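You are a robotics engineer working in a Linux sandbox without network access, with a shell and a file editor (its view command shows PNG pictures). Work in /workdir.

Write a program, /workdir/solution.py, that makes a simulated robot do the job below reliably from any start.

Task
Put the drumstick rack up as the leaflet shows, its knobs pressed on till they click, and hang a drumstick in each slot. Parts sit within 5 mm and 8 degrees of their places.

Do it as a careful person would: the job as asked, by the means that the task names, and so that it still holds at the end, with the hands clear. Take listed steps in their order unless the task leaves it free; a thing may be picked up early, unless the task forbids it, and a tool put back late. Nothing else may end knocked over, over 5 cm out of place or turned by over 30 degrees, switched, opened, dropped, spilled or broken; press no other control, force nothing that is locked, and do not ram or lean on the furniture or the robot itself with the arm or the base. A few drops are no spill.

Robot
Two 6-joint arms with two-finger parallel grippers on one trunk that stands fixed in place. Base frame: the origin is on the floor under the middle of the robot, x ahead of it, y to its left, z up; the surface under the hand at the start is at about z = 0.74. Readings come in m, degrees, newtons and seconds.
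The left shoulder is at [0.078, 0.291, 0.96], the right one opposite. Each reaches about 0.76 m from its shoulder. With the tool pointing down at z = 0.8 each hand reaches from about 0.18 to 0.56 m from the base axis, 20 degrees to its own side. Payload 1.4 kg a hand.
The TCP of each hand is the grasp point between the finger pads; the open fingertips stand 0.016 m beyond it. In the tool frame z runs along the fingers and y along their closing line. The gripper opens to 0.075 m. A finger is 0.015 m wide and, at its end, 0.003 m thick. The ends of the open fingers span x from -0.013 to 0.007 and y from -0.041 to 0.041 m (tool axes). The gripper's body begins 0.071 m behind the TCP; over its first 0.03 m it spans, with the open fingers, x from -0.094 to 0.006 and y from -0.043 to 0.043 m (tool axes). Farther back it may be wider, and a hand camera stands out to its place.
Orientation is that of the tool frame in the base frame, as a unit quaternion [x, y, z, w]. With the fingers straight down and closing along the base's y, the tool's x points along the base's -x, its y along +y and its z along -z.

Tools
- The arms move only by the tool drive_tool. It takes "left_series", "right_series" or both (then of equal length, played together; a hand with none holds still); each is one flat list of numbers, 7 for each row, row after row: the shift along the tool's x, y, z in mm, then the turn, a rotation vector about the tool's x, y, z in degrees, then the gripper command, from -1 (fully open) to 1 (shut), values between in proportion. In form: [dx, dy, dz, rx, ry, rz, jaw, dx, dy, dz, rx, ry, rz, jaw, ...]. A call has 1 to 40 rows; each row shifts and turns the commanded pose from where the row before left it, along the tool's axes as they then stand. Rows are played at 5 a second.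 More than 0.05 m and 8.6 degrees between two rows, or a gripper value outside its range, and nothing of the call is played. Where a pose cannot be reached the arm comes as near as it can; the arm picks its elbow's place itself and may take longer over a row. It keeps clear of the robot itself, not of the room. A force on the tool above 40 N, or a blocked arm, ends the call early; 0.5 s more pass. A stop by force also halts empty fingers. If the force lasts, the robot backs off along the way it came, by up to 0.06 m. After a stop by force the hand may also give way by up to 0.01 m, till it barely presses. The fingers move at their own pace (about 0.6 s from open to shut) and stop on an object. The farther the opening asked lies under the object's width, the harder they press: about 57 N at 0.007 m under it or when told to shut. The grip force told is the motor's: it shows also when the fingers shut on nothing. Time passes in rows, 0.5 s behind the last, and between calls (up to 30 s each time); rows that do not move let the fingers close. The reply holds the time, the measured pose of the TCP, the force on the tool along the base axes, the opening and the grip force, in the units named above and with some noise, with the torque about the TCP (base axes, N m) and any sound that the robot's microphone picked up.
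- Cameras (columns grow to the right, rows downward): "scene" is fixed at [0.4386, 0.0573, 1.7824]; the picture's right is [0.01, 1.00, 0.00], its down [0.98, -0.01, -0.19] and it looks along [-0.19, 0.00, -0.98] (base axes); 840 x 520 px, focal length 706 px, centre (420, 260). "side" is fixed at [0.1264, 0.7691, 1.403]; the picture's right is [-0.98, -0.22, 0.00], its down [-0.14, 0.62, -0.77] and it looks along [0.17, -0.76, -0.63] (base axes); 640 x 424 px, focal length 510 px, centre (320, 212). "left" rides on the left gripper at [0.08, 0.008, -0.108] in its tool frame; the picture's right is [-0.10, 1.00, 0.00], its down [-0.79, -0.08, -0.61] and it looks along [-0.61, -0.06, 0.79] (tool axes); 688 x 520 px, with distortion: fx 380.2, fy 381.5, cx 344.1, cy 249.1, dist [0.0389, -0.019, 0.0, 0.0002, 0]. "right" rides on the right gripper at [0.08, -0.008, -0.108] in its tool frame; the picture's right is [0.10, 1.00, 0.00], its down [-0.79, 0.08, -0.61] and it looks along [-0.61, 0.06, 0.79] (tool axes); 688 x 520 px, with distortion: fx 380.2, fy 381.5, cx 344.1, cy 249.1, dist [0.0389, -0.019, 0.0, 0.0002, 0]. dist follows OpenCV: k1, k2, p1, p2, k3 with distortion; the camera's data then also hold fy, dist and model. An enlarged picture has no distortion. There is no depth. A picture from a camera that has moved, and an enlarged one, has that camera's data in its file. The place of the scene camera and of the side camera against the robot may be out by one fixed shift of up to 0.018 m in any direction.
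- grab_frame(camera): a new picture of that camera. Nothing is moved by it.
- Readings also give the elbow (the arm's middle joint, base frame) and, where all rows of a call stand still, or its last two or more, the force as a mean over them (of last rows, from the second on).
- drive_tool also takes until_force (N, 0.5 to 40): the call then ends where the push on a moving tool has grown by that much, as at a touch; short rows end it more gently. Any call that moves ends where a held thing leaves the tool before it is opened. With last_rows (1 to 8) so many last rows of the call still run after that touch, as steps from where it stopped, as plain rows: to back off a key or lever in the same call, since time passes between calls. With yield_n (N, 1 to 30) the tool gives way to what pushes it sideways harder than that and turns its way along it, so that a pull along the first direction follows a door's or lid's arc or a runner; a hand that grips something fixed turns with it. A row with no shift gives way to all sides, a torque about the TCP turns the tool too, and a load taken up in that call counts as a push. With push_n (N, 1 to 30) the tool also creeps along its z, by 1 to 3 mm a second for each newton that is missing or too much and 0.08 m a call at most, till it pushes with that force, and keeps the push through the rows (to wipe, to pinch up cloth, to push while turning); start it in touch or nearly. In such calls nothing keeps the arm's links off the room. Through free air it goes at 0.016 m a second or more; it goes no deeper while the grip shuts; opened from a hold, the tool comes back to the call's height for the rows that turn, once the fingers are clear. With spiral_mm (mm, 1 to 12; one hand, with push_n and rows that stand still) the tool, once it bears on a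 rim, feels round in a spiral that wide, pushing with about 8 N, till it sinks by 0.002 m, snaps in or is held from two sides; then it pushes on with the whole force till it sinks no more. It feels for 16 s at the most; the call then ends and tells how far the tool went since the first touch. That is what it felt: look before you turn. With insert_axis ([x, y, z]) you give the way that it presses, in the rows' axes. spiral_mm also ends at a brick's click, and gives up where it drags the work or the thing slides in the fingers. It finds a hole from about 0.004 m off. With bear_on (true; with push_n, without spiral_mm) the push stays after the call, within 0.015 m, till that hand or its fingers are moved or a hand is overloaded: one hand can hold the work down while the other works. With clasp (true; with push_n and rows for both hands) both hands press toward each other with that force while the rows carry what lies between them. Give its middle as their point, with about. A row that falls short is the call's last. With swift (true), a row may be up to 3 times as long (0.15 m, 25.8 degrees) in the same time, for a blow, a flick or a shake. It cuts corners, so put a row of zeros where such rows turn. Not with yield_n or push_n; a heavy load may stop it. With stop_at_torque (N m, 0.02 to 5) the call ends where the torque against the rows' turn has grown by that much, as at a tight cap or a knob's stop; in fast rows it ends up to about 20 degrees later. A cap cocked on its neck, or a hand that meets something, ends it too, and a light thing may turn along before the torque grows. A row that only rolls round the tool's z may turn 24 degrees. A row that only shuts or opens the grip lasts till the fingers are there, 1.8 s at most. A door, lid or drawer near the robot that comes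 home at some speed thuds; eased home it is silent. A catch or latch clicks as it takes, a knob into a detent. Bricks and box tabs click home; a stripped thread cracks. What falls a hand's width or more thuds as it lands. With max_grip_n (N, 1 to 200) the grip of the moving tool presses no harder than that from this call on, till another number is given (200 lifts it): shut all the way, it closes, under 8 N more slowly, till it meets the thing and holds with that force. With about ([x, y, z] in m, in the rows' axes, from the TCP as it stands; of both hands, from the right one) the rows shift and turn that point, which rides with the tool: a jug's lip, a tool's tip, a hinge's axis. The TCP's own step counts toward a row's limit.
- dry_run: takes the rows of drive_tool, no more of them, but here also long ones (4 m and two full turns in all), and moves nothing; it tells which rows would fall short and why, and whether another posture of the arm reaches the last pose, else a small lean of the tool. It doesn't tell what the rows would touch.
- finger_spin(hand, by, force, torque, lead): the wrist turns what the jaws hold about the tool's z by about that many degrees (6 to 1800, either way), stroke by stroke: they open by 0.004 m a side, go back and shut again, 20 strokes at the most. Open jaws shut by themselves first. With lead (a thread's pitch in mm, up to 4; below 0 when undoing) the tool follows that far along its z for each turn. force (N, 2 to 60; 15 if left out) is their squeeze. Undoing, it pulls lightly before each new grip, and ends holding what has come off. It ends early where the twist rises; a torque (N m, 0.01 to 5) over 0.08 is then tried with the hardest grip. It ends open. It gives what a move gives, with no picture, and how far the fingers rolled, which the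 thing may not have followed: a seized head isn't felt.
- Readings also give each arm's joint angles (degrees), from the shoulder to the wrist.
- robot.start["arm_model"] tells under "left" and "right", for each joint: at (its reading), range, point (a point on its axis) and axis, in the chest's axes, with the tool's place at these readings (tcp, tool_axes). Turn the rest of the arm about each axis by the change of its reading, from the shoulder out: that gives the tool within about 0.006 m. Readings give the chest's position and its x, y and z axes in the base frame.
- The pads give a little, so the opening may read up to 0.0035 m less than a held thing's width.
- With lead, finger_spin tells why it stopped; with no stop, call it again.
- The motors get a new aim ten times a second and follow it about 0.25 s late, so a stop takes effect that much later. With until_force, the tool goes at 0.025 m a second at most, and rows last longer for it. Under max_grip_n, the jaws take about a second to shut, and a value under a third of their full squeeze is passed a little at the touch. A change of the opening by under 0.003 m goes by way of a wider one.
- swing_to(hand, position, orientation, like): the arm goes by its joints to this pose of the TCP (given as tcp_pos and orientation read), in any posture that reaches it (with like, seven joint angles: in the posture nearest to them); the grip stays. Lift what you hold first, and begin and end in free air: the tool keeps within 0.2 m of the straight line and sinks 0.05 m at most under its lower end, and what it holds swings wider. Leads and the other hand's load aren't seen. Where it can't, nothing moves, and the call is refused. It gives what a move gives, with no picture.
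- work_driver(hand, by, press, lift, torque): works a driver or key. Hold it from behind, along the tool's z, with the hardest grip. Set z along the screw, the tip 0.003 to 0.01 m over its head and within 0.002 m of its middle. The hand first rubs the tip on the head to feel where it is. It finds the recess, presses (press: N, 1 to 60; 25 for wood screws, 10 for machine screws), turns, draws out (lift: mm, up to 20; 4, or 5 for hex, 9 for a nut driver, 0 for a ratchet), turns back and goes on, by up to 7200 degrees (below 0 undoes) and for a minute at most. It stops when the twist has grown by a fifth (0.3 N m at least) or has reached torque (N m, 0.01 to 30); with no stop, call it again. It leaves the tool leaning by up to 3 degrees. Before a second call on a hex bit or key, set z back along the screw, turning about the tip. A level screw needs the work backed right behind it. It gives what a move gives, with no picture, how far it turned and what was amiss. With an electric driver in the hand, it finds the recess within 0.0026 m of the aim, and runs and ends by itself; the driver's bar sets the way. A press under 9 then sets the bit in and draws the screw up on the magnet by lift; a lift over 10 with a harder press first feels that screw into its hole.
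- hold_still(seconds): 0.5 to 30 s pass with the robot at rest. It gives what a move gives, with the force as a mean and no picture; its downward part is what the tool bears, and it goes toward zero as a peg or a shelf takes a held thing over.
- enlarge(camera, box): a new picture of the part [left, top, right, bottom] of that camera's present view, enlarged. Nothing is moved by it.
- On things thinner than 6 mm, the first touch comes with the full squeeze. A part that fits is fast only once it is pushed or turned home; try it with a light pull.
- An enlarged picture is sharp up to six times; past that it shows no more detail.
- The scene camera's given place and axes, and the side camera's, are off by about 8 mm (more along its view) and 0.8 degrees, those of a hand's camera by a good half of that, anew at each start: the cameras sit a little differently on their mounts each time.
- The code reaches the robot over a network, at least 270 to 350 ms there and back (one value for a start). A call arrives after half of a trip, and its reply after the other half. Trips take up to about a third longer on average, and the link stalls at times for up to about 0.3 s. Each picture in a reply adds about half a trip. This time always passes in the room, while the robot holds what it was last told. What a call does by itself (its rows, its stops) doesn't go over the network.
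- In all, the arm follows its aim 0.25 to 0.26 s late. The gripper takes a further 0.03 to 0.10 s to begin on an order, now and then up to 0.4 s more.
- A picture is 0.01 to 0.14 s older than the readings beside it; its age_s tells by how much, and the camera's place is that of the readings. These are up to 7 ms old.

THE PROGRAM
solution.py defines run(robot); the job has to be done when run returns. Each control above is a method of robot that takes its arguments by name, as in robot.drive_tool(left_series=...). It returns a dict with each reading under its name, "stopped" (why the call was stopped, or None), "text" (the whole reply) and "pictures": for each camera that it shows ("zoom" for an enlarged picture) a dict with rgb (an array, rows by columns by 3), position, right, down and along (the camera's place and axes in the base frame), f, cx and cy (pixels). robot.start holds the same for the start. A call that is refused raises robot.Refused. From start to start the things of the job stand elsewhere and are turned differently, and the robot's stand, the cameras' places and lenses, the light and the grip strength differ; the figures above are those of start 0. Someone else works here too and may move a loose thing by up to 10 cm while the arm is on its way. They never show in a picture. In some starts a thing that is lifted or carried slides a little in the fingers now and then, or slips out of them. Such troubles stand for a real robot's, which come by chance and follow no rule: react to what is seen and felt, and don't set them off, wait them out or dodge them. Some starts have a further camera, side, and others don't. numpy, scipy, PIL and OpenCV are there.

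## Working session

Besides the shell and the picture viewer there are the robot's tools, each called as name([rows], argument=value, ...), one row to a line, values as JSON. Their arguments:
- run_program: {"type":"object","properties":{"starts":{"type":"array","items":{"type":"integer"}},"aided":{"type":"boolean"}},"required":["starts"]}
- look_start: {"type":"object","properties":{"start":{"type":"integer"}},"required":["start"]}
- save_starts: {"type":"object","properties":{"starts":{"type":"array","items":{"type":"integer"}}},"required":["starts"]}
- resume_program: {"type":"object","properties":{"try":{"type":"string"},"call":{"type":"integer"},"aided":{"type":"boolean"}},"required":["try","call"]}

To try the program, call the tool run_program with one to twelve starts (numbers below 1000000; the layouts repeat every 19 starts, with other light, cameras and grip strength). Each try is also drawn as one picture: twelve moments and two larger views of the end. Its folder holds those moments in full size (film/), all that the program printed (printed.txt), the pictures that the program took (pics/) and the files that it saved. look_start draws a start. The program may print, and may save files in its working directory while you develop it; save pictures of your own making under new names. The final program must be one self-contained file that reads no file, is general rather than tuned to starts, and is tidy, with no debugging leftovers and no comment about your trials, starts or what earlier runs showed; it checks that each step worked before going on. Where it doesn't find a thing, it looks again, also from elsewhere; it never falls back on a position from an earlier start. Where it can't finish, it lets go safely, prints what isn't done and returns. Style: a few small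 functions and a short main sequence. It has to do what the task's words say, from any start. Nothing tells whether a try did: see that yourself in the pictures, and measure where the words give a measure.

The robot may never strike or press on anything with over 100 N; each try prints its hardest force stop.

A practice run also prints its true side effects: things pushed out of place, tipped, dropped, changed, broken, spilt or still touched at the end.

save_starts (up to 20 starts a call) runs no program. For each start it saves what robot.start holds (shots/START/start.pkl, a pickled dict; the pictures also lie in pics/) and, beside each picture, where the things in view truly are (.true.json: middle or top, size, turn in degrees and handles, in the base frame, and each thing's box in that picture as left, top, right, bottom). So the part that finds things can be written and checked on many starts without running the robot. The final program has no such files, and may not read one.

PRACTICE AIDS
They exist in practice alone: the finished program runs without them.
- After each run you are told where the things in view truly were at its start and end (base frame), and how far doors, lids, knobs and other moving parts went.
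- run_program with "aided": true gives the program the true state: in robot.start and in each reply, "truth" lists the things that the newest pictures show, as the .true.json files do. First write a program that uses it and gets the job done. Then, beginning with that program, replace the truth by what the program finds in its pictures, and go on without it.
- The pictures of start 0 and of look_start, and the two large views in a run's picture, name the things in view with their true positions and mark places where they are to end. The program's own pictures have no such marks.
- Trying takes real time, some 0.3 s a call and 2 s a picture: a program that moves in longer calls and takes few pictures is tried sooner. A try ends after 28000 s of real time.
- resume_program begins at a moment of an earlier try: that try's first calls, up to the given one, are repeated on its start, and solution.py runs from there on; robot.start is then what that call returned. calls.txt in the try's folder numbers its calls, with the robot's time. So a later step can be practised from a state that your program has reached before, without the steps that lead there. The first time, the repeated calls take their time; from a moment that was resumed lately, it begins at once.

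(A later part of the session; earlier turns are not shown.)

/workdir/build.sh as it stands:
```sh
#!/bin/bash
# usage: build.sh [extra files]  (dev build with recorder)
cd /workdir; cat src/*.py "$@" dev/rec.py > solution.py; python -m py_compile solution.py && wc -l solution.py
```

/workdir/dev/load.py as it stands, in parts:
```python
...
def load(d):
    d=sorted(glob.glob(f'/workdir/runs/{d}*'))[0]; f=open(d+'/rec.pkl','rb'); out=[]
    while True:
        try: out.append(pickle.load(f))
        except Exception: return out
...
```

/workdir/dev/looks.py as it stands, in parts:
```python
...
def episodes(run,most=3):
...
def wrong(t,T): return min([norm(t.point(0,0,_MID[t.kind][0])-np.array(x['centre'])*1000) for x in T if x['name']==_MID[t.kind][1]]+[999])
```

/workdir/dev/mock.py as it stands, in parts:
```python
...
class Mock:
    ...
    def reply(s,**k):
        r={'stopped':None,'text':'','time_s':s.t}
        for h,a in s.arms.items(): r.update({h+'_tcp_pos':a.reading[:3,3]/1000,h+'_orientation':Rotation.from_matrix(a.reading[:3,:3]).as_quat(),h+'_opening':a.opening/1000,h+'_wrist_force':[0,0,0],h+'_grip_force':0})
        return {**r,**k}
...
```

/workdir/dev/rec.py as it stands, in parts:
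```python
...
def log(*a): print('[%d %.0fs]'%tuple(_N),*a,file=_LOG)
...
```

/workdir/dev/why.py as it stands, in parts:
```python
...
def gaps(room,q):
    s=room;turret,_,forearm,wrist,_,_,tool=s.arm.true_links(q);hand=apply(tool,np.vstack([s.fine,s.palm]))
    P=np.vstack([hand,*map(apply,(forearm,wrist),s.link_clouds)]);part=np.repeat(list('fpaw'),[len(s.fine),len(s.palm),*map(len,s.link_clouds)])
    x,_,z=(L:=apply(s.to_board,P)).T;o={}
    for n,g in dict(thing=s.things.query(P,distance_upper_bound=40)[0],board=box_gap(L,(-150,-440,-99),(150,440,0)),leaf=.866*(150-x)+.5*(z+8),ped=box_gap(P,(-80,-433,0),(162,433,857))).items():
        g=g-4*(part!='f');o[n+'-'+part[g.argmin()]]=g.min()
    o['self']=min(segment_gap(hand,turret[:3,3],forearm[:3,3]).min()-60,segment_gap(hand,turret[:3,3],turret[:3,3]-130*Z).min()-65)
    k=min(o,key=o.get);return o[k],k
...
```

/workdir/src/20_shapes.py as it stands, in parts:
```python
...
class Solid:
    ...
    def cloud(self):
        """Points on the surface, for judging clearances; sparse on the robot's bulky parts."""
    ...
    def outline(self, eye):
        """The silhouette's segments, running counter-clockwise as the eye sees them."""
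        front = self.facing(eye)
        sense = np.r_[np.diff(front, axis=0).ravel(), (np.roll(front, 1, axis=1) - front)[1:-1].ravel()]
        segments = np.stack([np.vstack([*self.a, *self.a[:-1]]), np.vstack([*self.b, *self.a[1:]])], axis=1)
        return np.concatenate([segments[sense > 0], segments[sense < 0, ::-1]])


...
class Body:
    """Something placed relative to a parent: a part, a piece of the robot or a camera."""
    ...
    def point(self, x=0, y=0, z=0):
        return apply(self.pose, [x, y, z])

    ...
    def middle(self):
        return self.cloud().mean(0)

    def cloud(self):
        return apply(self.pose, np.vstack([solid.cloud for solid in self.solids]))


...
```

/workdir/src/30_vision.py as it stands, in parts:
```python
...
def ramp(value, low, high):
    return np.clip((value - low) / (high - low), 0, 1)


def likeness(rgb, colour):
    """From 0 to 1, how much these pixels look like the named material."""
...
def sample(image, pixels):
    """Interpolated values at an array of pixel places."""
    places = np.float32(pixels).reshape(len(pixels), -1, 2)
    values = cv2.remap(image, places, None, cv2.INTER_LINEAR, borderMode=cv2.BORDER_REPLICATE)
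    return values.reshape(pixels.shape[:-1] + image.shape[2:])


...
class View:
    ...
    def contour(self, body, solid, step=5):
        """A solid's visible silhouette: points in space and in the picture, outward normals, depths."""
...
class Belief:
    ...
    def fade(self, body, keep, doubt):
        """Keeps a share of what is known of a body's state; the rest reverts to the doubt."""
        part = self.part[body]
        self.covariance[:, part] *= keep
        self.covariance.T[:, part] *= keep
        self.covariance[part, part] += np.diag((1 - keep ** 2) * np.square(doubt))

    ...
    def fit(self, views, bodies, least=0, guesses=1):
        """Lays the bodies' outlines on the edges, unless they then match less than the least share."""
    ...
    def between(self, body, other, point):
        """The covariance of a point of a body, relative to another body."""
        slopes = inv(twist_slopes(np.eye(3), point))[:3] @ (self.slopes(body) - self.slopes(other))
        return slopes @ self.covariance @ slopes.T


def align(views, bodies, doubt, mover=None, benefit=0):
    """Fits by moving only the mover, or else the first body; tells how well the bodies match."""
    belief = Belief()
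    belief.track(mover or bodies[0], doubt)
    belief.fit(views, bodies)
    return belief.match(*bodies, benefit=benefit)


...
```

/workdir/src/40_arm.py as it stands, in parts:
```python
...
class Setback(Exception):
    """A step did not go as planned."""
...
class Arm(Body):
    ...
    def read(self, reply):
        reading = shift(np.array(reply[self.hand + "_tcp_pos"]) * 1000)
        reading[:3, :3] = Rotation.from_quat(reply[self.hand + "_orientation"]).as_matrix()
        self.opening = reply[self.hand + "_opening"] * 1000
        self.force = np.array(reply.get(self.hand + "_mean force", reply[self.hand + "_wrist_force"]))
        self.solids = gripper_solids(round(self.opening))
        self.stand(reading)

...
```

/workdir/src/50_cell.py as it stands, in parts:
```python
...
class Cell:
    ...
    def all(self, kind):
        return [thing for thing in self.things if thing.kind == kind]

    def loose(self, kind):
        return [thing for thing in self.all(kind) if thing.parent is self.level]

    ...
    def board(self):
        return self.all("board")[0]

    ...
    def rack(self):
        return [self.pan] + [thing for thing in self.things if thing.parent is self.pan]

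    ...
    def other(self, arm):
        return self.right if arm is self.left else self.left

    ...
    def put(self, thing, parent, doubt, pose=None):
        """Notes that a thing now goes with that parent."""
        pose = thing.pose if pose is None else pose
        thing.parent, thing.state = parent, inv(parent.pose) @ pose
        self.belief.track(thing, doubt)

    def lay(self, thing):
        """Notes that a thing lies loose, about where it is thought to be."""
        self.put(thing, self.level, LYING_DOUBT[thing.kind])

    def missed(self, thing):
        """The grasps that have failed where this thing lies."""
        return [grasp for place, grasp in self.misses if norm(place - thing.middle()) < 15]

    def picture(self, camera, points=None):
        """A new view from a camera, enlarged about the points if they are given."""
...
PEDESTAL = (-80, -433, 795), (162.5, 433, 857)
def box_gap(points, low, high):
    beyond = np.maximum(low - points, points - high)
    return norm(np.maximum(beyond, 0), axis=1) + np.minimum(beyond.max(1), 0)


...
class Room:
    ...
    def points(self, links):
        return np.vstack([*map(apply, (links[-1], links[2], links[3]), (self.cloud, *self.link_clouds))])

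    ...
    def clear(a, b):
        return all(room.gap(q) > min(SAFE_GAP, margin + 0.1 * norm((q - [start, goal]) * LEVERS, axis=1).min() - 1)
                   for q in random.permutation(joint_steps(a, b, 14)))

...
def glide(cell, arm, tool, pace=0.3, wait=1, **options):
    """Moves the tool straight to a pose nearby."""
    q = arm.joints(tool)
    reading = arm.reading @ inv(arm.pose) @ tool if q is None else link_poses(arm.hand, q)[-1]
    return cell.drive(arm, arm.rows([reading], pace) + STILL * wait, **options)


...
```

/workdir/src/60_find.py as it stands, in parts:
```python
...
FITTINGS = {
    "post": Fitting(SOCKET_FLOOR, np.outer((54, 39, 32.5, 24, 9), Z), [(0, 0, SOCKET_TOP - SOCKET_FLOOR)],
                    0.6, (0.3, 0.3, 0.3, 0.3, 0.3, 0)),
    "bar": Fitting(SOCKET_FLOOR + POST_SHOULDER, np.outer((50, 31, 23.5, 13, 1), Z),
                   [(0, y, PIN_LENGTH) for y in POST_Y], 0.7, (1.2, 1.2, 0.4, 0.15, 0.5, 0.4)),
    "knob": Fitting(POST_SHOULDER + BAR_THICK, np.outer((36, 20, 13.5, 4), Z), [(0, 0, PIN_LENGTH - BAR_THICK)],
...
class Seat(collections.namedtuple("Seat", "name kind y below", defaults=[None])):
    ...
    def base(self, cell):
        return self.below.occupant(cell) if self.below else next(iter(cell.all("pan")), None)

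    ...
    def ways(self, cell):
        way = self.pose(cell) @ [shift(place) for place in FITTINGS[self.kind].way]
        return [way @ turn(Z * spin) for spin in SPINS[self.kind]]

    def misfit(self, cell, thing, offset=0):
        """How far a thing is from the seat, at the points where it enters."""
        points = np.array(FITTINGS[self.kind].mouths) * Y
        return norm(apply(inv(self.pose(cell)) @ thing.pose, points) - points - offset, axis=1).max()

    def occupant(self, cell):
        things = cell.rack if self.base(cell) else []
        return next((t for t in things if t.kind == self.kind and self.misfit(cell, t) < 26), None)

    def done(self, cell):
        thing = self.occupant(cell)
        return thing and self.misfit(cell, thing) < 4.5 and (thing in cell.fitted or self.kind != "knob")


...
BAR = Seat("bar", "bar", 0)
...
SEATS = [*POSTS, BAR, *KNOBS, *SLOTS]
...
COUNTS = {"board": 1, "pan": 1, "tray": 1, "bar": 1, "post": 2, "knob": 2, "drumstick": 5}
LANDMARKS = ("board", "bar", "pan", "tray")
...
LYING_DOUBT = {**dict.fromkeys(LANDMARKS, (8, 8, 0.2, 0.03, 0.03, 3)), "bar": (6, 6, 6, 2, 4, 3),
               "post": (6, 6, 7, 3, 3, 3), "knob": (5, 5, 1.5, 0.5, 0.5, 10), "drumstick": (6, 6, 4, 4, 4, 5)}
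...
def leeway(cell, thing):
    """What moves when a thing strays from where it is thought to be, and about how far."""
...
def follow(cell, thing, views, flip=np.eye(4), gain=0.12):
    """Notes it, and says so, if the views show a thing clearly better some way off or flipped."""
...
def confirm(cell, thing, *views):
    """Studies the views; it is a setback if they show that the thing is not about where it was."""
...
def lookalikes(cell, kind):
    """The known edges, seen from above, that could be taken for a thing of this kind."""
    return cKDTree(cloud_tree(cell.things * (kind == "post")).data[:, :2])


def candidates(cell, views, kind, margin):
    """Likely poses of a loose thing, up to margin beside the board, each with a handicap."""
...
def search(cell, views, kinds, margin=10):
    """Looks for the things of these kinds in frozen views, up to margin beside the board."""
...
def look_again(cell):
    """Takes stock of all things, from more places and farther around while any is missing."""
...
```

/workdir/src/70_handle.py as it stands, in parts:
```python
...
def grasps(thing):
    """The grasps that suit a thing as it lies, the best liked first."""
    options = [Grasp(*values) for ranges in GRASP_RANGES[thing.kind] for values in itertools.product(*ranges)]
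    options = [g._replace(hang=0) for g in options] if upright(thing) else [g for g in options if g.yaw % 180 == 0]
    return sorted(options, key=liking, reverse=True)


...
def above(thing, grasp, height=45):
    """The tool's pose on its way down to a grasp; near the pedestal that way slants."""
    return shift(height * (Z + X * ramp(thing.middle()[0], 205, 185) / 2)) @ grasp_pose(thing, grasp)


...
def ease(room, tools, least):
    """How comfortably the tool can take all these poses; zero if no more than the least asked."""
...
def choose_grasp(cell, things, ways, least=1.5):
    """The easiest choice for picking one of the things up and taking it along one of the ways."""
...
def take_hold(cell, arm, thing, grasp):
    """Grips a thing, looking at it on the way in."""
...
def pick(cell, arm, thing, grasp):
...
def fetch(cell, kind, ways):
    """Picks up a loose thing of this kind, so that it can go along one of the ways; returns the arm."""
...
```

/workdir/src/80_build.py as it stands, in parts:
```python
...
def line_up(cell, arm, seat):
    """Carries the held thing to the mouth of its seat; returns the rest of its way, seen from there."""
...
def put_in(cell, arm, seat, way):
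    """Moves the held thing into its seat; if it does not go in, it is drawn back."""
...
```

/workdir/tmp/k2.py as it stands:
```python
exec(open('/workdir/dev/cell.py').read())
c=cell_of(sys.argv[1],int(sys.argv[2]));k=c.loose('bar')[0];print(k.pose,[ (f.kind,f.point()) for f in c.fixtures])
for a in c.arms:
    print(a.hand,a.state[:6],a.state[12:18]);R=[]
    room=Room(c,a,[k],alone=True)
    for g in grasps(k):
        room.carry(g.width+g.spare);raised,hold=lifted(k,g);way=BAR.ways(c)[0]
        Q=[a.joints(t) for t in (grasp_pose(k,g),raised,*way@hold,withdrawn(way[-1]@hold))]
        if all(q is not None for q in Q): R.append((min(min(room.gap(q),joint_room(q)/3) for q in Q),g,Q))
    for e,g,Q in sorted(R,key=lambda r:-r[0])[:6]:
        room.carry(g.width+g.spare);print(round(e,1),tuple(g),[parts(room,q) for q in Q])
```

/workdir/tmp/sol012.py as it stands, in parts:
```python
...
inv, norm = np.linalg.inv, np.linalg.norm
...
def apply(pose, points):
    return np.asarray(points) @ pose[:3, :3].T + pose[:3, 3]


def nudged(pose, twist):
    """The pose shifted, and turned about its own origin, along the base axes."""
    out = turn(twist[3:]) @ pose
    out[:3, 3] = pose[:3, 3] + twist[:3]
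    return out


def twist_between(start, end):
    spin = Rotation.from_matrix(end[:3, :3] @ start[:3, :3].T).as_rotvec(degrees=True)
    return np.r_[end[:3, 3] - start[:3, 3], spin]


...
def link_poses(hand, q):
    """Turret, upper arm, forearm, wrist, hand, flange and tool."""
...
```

```bash
cd /workdir; grep -E "\] (pan|post|knob|bar) \[" runs/015_start19/log.txt | sed -n '/^\[41[5-9]/,/^\[45/p;/^\[42/,/^\[45/p' | uniq | cut -c1-190 | head -36
```

```text
[421 942s] pan [(0.96, 420, 18, 754, 'K'), (0.85, 420, 17, 754, ''), (-0.11, 434, 272, 754, ''), (-0.23, 297, 271, 754, ''), (-0.24, 303, 44, 754, '')]
[421 942s] bar [(1.04, 418, 16, 898, 'K'), (0.75, 419, 17, 898, 'S')]
[421 942s] post [(0.81, 419, -132, 758, 'K'), (0.71, 421, 168, 758, 'K'), (0.54, 420, 167, 758, 'S'), (0.5, 420, -133, 758, 'S'), (0.28, 505, 228, 766, ''), (0.27, 505, 388, 762, ''), (0.25,
[421 942s] knob [(1.22, 420, -134, 908, 'K'), (0.76, 419, -134, 909, 'S'), (0.46, 421, 168, 907, 'K'), (0.27, 469, 129, 754, ''), (0.25, 468, -81, 754, ''), (0.21, 467, 80, 754, ''), (0.2, 4
[425 960s] pan [(0.92, 420, 18, 754, 'K'), (0.84, 420, 17, 754, ''), (-0.2, 433, 271, 754, ''), (-0.23, 302, 43, 754, ''), (-0.3, 301, 271, 754, '')]
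[425 960s] bar [(1.04, 418, 16, 898, 'K'), (0.75, 419, 17, 898, 'S')]
[425 960s] post [(0.92, 419, -133, 758, 'K'), (0.64, 421, 168, 758, 'K'), (0.56, 419, -133, 758, 'S'), (0.51, 420, 166, 758, 'S'), (0.46, 181, -243, 765, ''), (0.44, 181, -233, 766, ''), (0.
[425 960s] knob [(1.19, 420, -134, 908, 'K'), (0.76, 419, -134, 909, 'S'), (0.19, 482, -82, 757, ''), (0.17, 561, -44, 754, ''), (0.16, 467, 35, 753, ''), (0.15, 476, -79, 777, ''), (0.14, 4
[425 960s] pan [(0.92, 420, 18, 754, 'K'), (0.83, 420, 17, 754, ''), (-0.02, 560, 63, 754, ''), (-0.11, 560, -8, 754, ''), (-0.28, 297, 271, 754, '')]
[425 960s] bar [(1.04, 418, 16, 898, 'K'), (0.75, 419, 17, 898, 'S')]
[425 960s] post [(0.91, 419, -133, 758, 'K'), (0.65, 421, 168, 758, 'K'), (0.56, 419, -133, 758, 'S'), (0.49, 420, 167, 758, 'S'), (0.46, 181, -405, 766, ''), (0.45, 181, -244, 765, ''), (0.
[425 960s] knob [(1.19, 420, -134, 908, 'K'), (0.75, 418, -134, 909, 'S'), (0.23, 479, -80, 757, ''), (0.17, 561, -44, 754, ''), (0.15, 467, 81, 754, ''), (0.15, 467, 35, 753, ''), (0.13, 47
[427 982s] pan [(0.93, 420, 18, 754, 'K'), (0.85, 420, 17, 754, ''), (-0.1, 551, 67, 754, ''), (-0.18, 434, 271, 754, ''), (-0.29, 301, 271, 754, '')]
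[427 982s] bar [(1.03, 418, 16, 898, 'K'), (0.76, 419, 16, 898, 'S'), (0.0, 150, -245, 760, '')]
[427 982s] post [(0.92, 419, -133, 758, 'K'), (0.71, 421, 168, 758, 'K'), (0.7, 170, -192, 770, ''), (0.56, 420, 167, 758, 'S'), (0.55, 419, -133, 758, 'S'), (0.45, 180, -404, 766, ''), (0.4
[427 982s] knob [(1.19, 420, -134, 908, 'K'), (0.75, 418, -134, 909, 'S'), (0.19, 466, 28, 754, ''), (0.17, 561, -44, 754, ''), (0.12, 466, 88, 754, ''), (0.11, 465, -29, 753, ''), (0.11, 46
[435 1023s] pan [(0.96, 420, 18, 754, 'K'), (0.86, 420, 16, 754, ''), (-0.11, 435, 271, 754, ''), (-0.25, 303, 43, 754, ''), (-0.27, 301, 271, 754, '')]
[435 1023s] bar [(1.05, 418, 16, 898, 'K'), (0.73, 419, 16, 898, 'S')]
[435 1023s] post [(0.88, 419, -133, 758, 'K'), (0.7, 421, 168, 758, 'K'), (0.56, 420, 167, 758, 'S'), (0.51, 420, -133, 758, 'S'), (0.27, 505, 386, 762, ''), (0.24, 505, 252, 761, ''), (0.24
[435 1023s] knob [(1.2, 420, -134, 908, 'K'), (0.75, 418, -134, 909, 'S'), (0.3, 468, 135, 754, ''), (0.26, 468, -80, 754, ''), (0.21, 467, -24, 754, ''), (0.19, 467, 79, 754, ''), (0.19, 46
[439 1041s] pan [(0.92, 420, 17, 754, 'K'), (0.86, 420, 16, 755, ''), (-0.21, 434, 270, 754, ''), (-0.22, 301, 43, 754, ''), (-0.3, 297, 271, 754, '')]
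[439 1041s] bar [(1.06, 418, 16, 898, 'K'), (0.74, 419, 16, 898, 'S')]
[439 1041s] post [(0.94, 419, -133, 758, 'K'), (0.65, 170, -193, 768, ''), (0.65, 170, -147, 769, ''), (0.61, 421, 168, 758, 'K'), (0.6, 169, -374, 767, ''), (0.59, 420, -133, 758, 'S'), (0.
[439 1041s] knob [(1.19, 420, -134, 908, 'K'), (0.76, 418, -134, 909, 'S'), (0.23, 468, 132, 754, ''), (0.18, 561, -44, 755, ''), (0.18, 469, -19, 754, ''), (0.13, 468, 36, 754, ''), (0.1, 5
[439 1041s] pan [(0.91, 420, 17, 754, 'K'), (0.84, 420, 16, 755, ''), (-0.11, 555, -9, 754, ''), (-0.13, 550, 67, 754, ''), (-0.29, 297, 270, 754, '')]
[439 1041s] bar [(1.05, 418, 16, 898, 'K'), (0.74, 419, 16, 898, 'S')]
[439 1041s] post [(1.0, 170, -193, 768, 'K'), (0.93, 419, -133, 758, 'K'), (0.7, 170, -243, 771, ''), (0.66, 170, -194, 768, ''), (0.64, 170, -151, 771, ''), (0.58, 420, -133, 758, 'S'), (0.
[439 1041s] knob [(1.19, 420, -134, 908, 'K'), (0.75, 418, -134, 909, 'S'), (0.2, 468, 131, 754, ''), (0.18, 561, -44, 755, ''), (0.17, 468, -21, 754, ''), (0.15, 467, 36, 754, ''), (0.11, 4
[441 1063s] pan [(0.9, 420, 17, 754, 'K'), (0.84, 420, 16, 755, ''), (-0.15, 551, 68, 754, ''), (-0.21, 550, -49, 754, ''), (-0.3, 301, 271, 754, '')]
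[441 1063s] bar [(1.05, 418, 16, 898, 'K'), (0.75, 419, 16, 899, 'S')]
[441 1063s] post [(1.0, 170, -193, 768, 'K'), (0.94, 419, -133, 758, 'K'), (0.7, 170, -243, 771, ''), (0.69, 170, -224, 773, ''), (0.65, 170, -194, 768, ''), (0.65, 170, -147, 769, ''), (0.5
[441 1063s] knob [(1.19, 420, -134, 908, 'K'), (0.75, 418, -134, 909, 'S'), (0.25, 562, -44, 754, ''), (0.18, 468, 132, 754, ''), (0.17, 466, 29, 754, ''), (0.16, 467, -23, 753, ''), (0.13, 
[455 1146s] pan [(0.93, 420, 17, 754, 'K'), (0.84, 420, 16, 754, ''), (-0.12, 435, 271, 754, ''), (-0.24, 303, 49, 754, ''), (-0.26, 300, 271, 754, '')]
```

```bash
cd /workdir; cat > tmp/e1.py <<'E'
import sys;sys.path.insert(0,'/workdir/dev');from sub import sub
sub('30','''def shade(views, bodies):''','''def colouring(views, body):
    """How much the pictures look like the body's material, just inside and just outside its outline."""
    solid, samples = body.solids[0], [(1, 0)]
    for view in views:
        _, pixels, normals, _ = view.contour(body, solid)
        if len(pixels):
            samples += list(likeness(sample(view.rgb, pixels[:, None] + [[-2.5], [3.5]] * normals[:, None]), solid.colour))
    return np.mean(samples, axis=0)


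def shade(views, bodies):''')
sub('40','''            if reply["stopped"]:
                break''','''            if "pop" in str(reply.get("heard")):
                self.fitted.clear()
            if reply["stopped"]:
                break''')
sub('50','''        return min(gaps[:self.fine].min(), gaps[self.fine:].min() - 4, box_gap(points, *PEDESTAL).min() - 3,
                   box_gap(self.points(link_poses(self.arm.hand, q)), *PEDESTAL).min() - 7,''',
'''        by_readings = box_gap(self.points(link_poses(self.arm.hand, q)), *PEDESTAL).min()
        return min(gaps[:self.fine].min(), gaps[self.fine:].min() - 4, box_gap(points, *PEDESTAL).min() - 2,
                   max(by_readings - 7, (by_readings - 2) / 3),''',
('    for tries in range(7):','def set_jaw'),'''    lag = np.zeros(3)
    for tries in range(8):
        miss = apply(tool, points) - apply(arm.pose, points)
        if norm(miss * (1, 1, 0.5), axis=1).max() < within + max(tries - 4, 0) / 2:
            return
        if tries and norm(lag := lag + miss.mean(0)) > 13:
            break
        glide(cell, arm, tool, pace=0.1, wait=2, until_force=14)
    raise Setback("something is in the hand's way")


''')
sub('60','''    shade(views, cell.limbs + [other for other in cell.things if other is not thing])
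    mover, doubt = leeway(cell, thing)
    before, near = mover.state, align(views, [thing], 0 * doubt, mover)
    mover.state = before @ flip
    far = align(views, [thing], doubt, mover)''','''    bodies, (mover, doubt) = cell.rack if thing is cell.pan else [thing], leeway(cell, thing)
    shade(views, cell.limbs + [other for other in cell.things if other is not thing])
    before, near = mover.state, align(views, bodies, 0 * doubt, mover)
    mover.state = before @ flip
    far = align(views, bodies, doubt, mover)''',
'''        cell.belief.fit(views, [thing])
    return strayed''','''        cell.belief.fit(views, bodies)
    return strayed''',
('def sightings(','    if kind in ("board", "pan") and'),'''def oddity(cell, views, thing):
    """What speaks against a small thing lying there: its colour, its height, or a place beside the board."""
    if thing.kind in LANDMARKS:
        return 0
    (inside, outside), cloud = colouring(views, thing), apply(inv(cell.board.pose), thing.cloud())
    beside = box_gap(cloud * (1, 1, 0), *BOARD).mean() > 0
    return 0.1 * beside + 0.25 * (ramp(inside - outside, 0.4, 0.15) + ramp(inside, 0.6, 0.35)
                                  + ramp(abs(cloud[:, 2].min() - 5 + 14 * beside), 10, 20))


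def sightings(cell, views, kind, margin):
    """Things of a kind that the views may show, loose or on the rack: their score, body and seat."""
    taken = lookalikes(cell, kind)
    for pose, handicap in candidates(cell, views, kind, margin):
        thing = Body(kind, pose)
        score = align(views, [thing], LYING_DOUBT[kind]) - handicap - oddity(cell, views, thing)
        yield score - np.mean(taken.query(thing.cloud()[:, :2])[0] < 8) / 2, thing, None
    for seat in (seat for seat in SEATS if seat.kind == kind and seat.base(cell)):
        for doubt, handicap in ((2.5 * np.array(FITTINGS[kind].doubt), 0.05), (ASTRAY_DOUBT[kind], 0.15)):
            thing = Body(kind, seat.pose(cell))
            yield align(views, [thing], doubt) - handicap, thing, seat


def standing(cell, views, thing):
    """The score of a known thing; it has a head start, most of all on the rack."""
    match = align(views, [Body(thing.kind, thing.pose)], leeway(cell, thing)[1] / 10, benefit=0.6)
    return match + (0.15 - oddity(cell, views, thing) if thing.parent is cell.level else 0.25)


def search_kind(cell, views, kind, margin):
    """Decides anew where the things of a kind are; the wider the margin, the less it takes."""
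    known = [thing for thing in cell.all(kind) if thing not in cell.loads]
    cell.things = [thing for thing in cell.things if thing not in known]
    shade(views, cell.things)
    found = [(standing(cell, views, thing), thing, None) for thing in known] + [*sightings(cell, views, kind, margin)]
    log(kind, [(round(float(m), 2), *t.point().round().astype(int).tolist(), "K" * (t in known) + "S" * bool(s)) for m, t, s in sorted(found, key=lambda entry: -entry[0])][:2*COUNTS[kind]+3])
    for score, thing, seat in sorted(found, key=lambda entry: 0.1 * len(cell.missed(entry[1])) - entry[0]):
        apart = all(norm(thing.middle() - other.middle()) > 21 for other in cell.all(kind))
        if score > 0.55 - margin / 1500 and apart and len(cell.all(kind)) < COUNTS[kind]:
            cell.things.append(thing)
            if seat:
                cell.put(thing, cell.pan, FITTINGS[kind].doubt)
            elif thing not in known:
                cell.lay(thing)
''',
'''    for kind in kinds:
        search_kind(cell, views, kind, margin)''','''    for kind in (kind for kind in kinds if kind != "post" or not BAR.done(cell)):
        search_kind(cell, views, kind, margin)''',
'''GRIP_DOUBT =''','''ASTRAY_DOUBT = {"post": (1, 1, 10, 1, 1, 0), "bar": (6, 6, 10, 3, 3, 2), "knob": (10, 10, 6, 2, 2, 0),
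                "drumstick": (10, 4, 3, 4, 6, 15)}
GRIP_DOUBT =''')
sub('50','PEDESTAL = ','BOARD = (-150, -440, -99), (150, 440, 0)\nPEDESTAL = ','box_gap(local, (-150, -440, -99), (150, 440, 0))','box_gap(local, *BOARD)')
sub('65','''        confirm(cell, thing, cell.picture(arm.camera), cell.picture(arm.camera, around))
''','''        views = cell.picture(arm.camera), cell.picture(arm.camera, around)
        confirm(cell, thing, *views)
        follow(cell, cell.pan, views)
''')
sub('70','[48], [13], (90, -90)','[48], (13, 8), (90, -90)',
'''* (1 - grasp.hang / 400) * 8 / grasp.depth''','''* (1 - grasp.hang / 400) * 8 / grasp.depth * (1 if grasp.spare > 8 else 0.6)''',
'''ease(room, [raised, above(thing, grasp), tool], needed)''','''ease(room, [*between(raised, tool, 5 if grasp.hang else 2), above(thing, grasp), tool], needed)''',
'''    if not choice.arm:
        raise Setback(f"no {kind} can''','''    if not choice.arm:
        cell.misses.append((thing.middle(), grasps(thing)[0]))
        raise Setback(f"no {kind} can''')
sub('10','''def angle(a, b):''','''def between(start, end, count):
    """Poses at equal steps from the start toward the end."""
    twist = twist_between(start, end)
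    return [nudged(start, twist * k / count) for k in range(count)]


def angle(a, b):''')
sub('40','''            poses = [nudged(start, twist * k / count) for k in range(count + 1)]
''','''            poses = between(start, end, count) + [end]
''')
sub('80','''    for part in cell.rack[1:]:''','''    cell.belief.fade(cell.pan, 0.995, LYING_DOUBT["pan"])
    for part in cell.rack[1:]:''',
'seat.misfit(cell, arm.load) > 1.8','seat.misfit(cell, arm.load) > 3',
('    if not arm and seat.occupant(cell):','    put_in(cell, arm, seat, way)'),'''    if not arm and (thing := seat.occupant(cell)):
        beside = seat.kind == "knob" and norm((thing.point() - seat.pose(cell)[:3, 3])[:2]) > 5
        choice = choose_grasp(cell, [thing], [way if beside else way[-1:] for way in seat.ways(cell)], 0)
        if not (arm := choice.arm):
            raise Setback(f"the {seat.name} cannot be set right")
        if beside:
            return pick(cell, *choice[1:])
        take_hold(cell, *choice[1:])
        way = inv(seat.pose(cell)) @ min(seat.ways(cell), key=lambda way: norm(way[-1] - arm.load.pose))
        way[3:] = way[-1]
    else:
        arm = arm or fetch(cell, seat.kind, seat.ways(cell))
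        way = line_up(cell, arm, seat)
''',
'''    look_again(cell)
    for arm, seat''','''    for thing in (thing for kind in LYING_DOUBT if kind != "board" for thing in cell.loose(kind)):
        cell.belief.fade(thing, 0.96, LYING_DOUBT[thing.kind])
    look_again(cell)
    for arm, seat''')
E
python tmp/e1.py; ./build.sh; cat > tmp/s2.py <<'E'
exec(open('/workdir/dev/looks.py').read())
for run in sys.argv[1:]:
  _LOG=open('s2_%s.txt'%run,'w')
  for N,c,views,T in itertools.islice(episodes(run),5):
    log('EPISODE',N);search(c,views,COUNTS)
    print(run,N,len(c.things),' '.join('%s%s %.0f'%(t.kind[0],'R'*(t.parent is c.pan),wrong(t,T)) for t in c.things if t.kind in _MID),flush=True)
E
(python tmp/s2.py 015_start16 015_start25 015_start4 & python tmp/s2.py 015_start20 015_start19 015_start31; wait; python tmp/k2.py 015_start20 2930 | tail -7) 2>&1 | cut -c1-200
```

```text
1713 solution.py
015_start16 23 13 p 2 b 2 p 2 p 3 k 4 k 4 d 1 d 1 d 1 d 1 d 1
015_start20 21 12 p 999 b 3 p 1 p 2 k 3 k 3 d 4 d 5 d 3 d 3
015_start16 58 13 p 5 p 1 b 1 p 215 k 2 k 2 d 0 d 1 d 1 d 1 d 1
015_start20 56 13 p 4 p 1 b 2 p 2 k 3 k 2 d 4 d 4 d 3 d 3 d 3
015_start16 99 13 p 1 b 1 pR 1 p 203 k 2 k 2 d 1 d 1 d 1 d 1 d 1
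015_start20 121 13 p 2 b 3 pR 1 pR 2 k 2 k 2 d 3 d 4 d 3 d 3 d 6
015_start16 110 13 p 1 b 1 pR 1 p 202 k 2 k 2 d 1 d 1 d 1 d 1 d 1
015_start20 129 13 p 2 b 3 pR 2 pR 2 k 2 k 2 d 3 d 4 d 3 d 3 d 6
015_start16 120 13 p 1 b 1 pR 0 p 38 k 2 k 2 d 1 d 2 d 1 d 1 d 1
015_start20 137 13 p 2 b 3 pR 2 pR 2 k 2 k 2 d 3 d 4 d 3 d 6 d 3
015_start25 21 13 p 999 b 1 p 1 p 1 k 1 k 1 d 1 d 1 d 1 d 57 d 0
015_start19 23 13 p 999 b 1 p 2 p 2 k 1 k 2 d 3 d 3 d 3 d 3 d 3
015_start25 63 13 p 2 p 1 b 1 p 10 k 2 k 2 d 1 d 0 d 1 d 0 d 57
015_start19 252 13 p 2 bR 2 pR 2 pR 2 kR 3 kR 2 dR 3 d 2 d 3 d 1 d 3
015_start25 96 13 p 0 b 1 pR 1 p 3 k 2 k 2 d 1 d 0 d 1 d 0 d 57
015_start19 340 13 p 2 bR 2 pR 2 pR 2 kR 3 kR 2 dR 2 dR 2 dR 3 d 3 d 3
015_start25 135 13 p 1 b 1 pR 0 pR 1 k 1 k 1 d 1 d 1 d 0 d 0 d 57
015_start19 428 12 p 3 bR 1 pR 1 pR 2 kR 2 dR 2 dR 2 dR 2 dR 2 dR 2
015_start25 143 13 p 1 b 1 pR 0 pR 1 k 1 k 1 d 1 d 0 d 57 d 0 d 1
015_start19 442 12 p 2 bR 1 p 308 pR 1 kR 2 dR 2 dR 2 dR 2 dR 2 dR 2
015_start31 23 13 p 999 b 2 p 1 p 1 k 1 k 1 d 3 d 3 d 3 d 4 d 3
015_start4 23 13 p 999 b 2 p 1 p 1 k 2 k 2 d 2 d 1 d 2 d 2 d 2
right [-0.2   0.08 -0.28  0.27 -1.45  2.31] [ 1.56 -0.15  0.01 -0.1  -0.93 -0.06]
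-0.5 ((0, -26.5, 4.5), 48, 13, 90, 46, 13.5, 0) [{'pt': 3.9, 'pr': -0.5}, {'pt': 3.9, 'pr': 2.8}, {}, {}, {}, {}, {}, {}]
-0.5 ((0, -26.5, 4.5), 48, 13, 90, 37, 13.5, 0) [{'pt': 3.8, 'pr': -0.5}, {'pr': 3.9}, {}, {}, {}, {}, {}, {}]
-0.8 ((0, -26.5, 4.5), 48, 13, 90, 46, 9, 0) [{'bo': 3.5, 'pt': 3.9, 'pr': -0.8}, {'pt': 3.9, 'pr': 2.5}, {}, {}, {}, {}, {}, {}]
-0.9 ((0, -26.5, 4.5), 48, 13, 90, 28, 13.5, 0) [{'pt': 3.8, 'pr': -0.9}, {}, {}, {}, {}, {}, {}, {}]
-0.9 ((0, 26.5, 4.5), 48, 13, 90, 46, 13.5, 0) [{'pt': 3.7, 'pr': -0.9}, {'pt': 3.7, 'pr': 2.3}, {}, {}, {}, {}, {}, {}]
-0.9 ((0, -26.5, 4.5), 48, 13, 90, 37, 9, 0) [{'bo': 3.6, 'pt': 3.8, 'pr': -0.9}, {'pt': 4.0, 'pr': 2.9}, {}, {}, {}, {}, {}, {}]Traceback (most recent call last):
  File "/workdir/tmp/e1.py", line 13, in <module>
    sub('40','''            if reply["stopped"]:
    ~~~^^^^^^^^^^^^^^^^^^^^^^^^^^^^^^^^^^^^^^^^^
                    break''','''            if "pop" in str(reply.get("heard")):
                    ^^^^^^^^^^^^^^^^^^^^^^^^^^^^^^^^^^^^^^^^^^^^^^^^^^^^^^^^^^^^
                    self.fitted.clear()
                    ^^^^^^^^^^^^^^^^^^^
                if reply["stopped"]:
                ^^^^^^^^^^^^^^^^^^^^
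                    break''')
                    ^^^^^^^^^
  File "/workdir/dev/sub.py", line 8, in sub
    assert s.count(a)==1,(p,s.count(a),a);s=s.replace(a,b)
           ^^^^^^^^^^^^^
AssertionError: ('/workdir/src/40_arm.py', 0, '            if reply["stopped"]:\n                break')
```

```bash
cd /workdir; python - <<'E'
s=open('tmp/e1.py').read()
i=s.index("sub('30'");j=s.index("sub('40'")
s=s[:i]+s[j:].replace("sub('40'","sub('50'",1)
open('tmp/e1.py','w').write(s)
E
python tmp/e1.py && ./build.sh && (python tmp/s2.py 015_start16 015_start25 015_start4 & python tmp/s2.py 015_start20 015_start19 015_start31; wait; python tmp/k2.py 015_start20 2930 | tail -6|cut -c1-70) 2>&1 | cut -c1-200
```

```text
1749 solution.py
015_start16 23 13 p 2 b 2 p 2 p 3 k 4 k 4 d 1 d 1 d 1 d 1 d 1
015_start20 21 12 p 999 b 3 p 2 p 1 k 3 k 3 d 4 d 5 d 3 d 3
015_start16 58 13 p 5 p 1 b 1 p 215 k 2 k 2 d 0 d 1 d 1 d 1 d 1
015_start20 56 13 p 4 p 1 b 2 p 2 k 3 k 2 d 4 d 4 d 3 d 3 d 3
015_start16 99 13 p 1 b 1 pR 1 p 203 k 2 k 2 d 1 d 1 d 1 d 1 d 1
015_start20 121 13 p 2 b 3 pR 1 pR 2 k 2 k 2 d 3 d 4 d 3 d 3 d 6
015_start16 110 13 p 1 b 1 pR 1 p 1 k 2 k 2 d 1 d 1 d 1 d 1 d 1
015_start20 129 13 p 2 b 3 pR 2 pR 2 k 2 k 2 d 3 d 4 d 3 d 3 d 6
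015_start16 120 13 p 1 b 1 pR 0 p 1 k 2 k 2 d 1 d 2 d 1 d 1 d 1
015_start20 137 13 p 2 b 3 pR 2 pR 2 k 2 k 2 d 3 d 4 d 3 d 3 d 6
015_start25 21 13 p 999 b 1 p 1 p 1 k 1 k 1 d 1 d 1 d 1 d 0 d 57
015_start19 23 13 p 999 b 1 p 2 p 2 k 1 k 2 d 3 d 3 d 3 d 3 d 3
015_start25 63 13 p 2 p 1 b 1 p 10 k 2 k 2 d 1 d 1 d 0 d 0 d 57
015_start19 252 13 pR 2 pR 2 p 2 bR 2 kR 3 kR 2 d 2 d 1 dR 3 d 3 d 3
015_start19 340 13 pR 2 pR 2 p 2 bR 2 kR 3 kR 2 dR 2 d 3 dR 3 dR 2 d 3
015_start25 96 13 p 0 b 1 pR 1 p 3 k 2 k 2 d 1 d 0 d 1 d 0 d 57
015_start19 428 13 pR 1 pR 2 p 3 bR 1 kR 2 kR 1 dR 2 dR 2 dR 2 dR 2 dR 2
015_start25 135 13 p 1 b 1 pR 1 pR 0 k 1 k 1 d 1 d 1 d 0 d 0 d 57
015_start19 442 12 p 308 pR 1 p 2 bR 1 kR 2 dR 2 dR 2 dR 2 dR 2 dR 2
015_start25 143 13 p 1 b 1 pR 0 pR 1 k 1 k 1 d 1 d 0 d 0 d 1 d 57
015_start31 23 13 p 999 b 2 p 1 p 1 k 1 k 1 d 3 d 3 d 3 d 4 d 3
015_start4 23 13 p 999 b 2 p 1 p 1 k 2 k 2 d 2 d 2 d 1 d 2 d 2
2.3 ((0, -26.5, 4.5), 48, 8, 90, 46, 13.5, 0) [{'pr': 2.0}, {}, {}, {}
2.3 ((0, -26.5, 4.5), 48, 8, 90, 37, 13.5, 0) [{'pr': 2.0}, {}, {}, {}
2.2 ((0, -26.5, 4.5), 48, 8, 90, 46, 9, 0) [{'bo': 3.5, 'pr': 1.7}, {}
2.2 ((0, -26.5, 4.5), 48, 8, 90, 28, 13.5, 0) [{'pr': 1.6}, {}, {}, {}
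2.2 ((0, 26.5, 4.5), 48, 8, 90, 46, 13.5, 0) [{'pr': 1.6}, {}, {}, {},
2.2 ((0, -26.5, 4.5), 48, 8, 90, 37, 9, 0) [{'bo': 3.6, 'pr': 1.6}, {}
```

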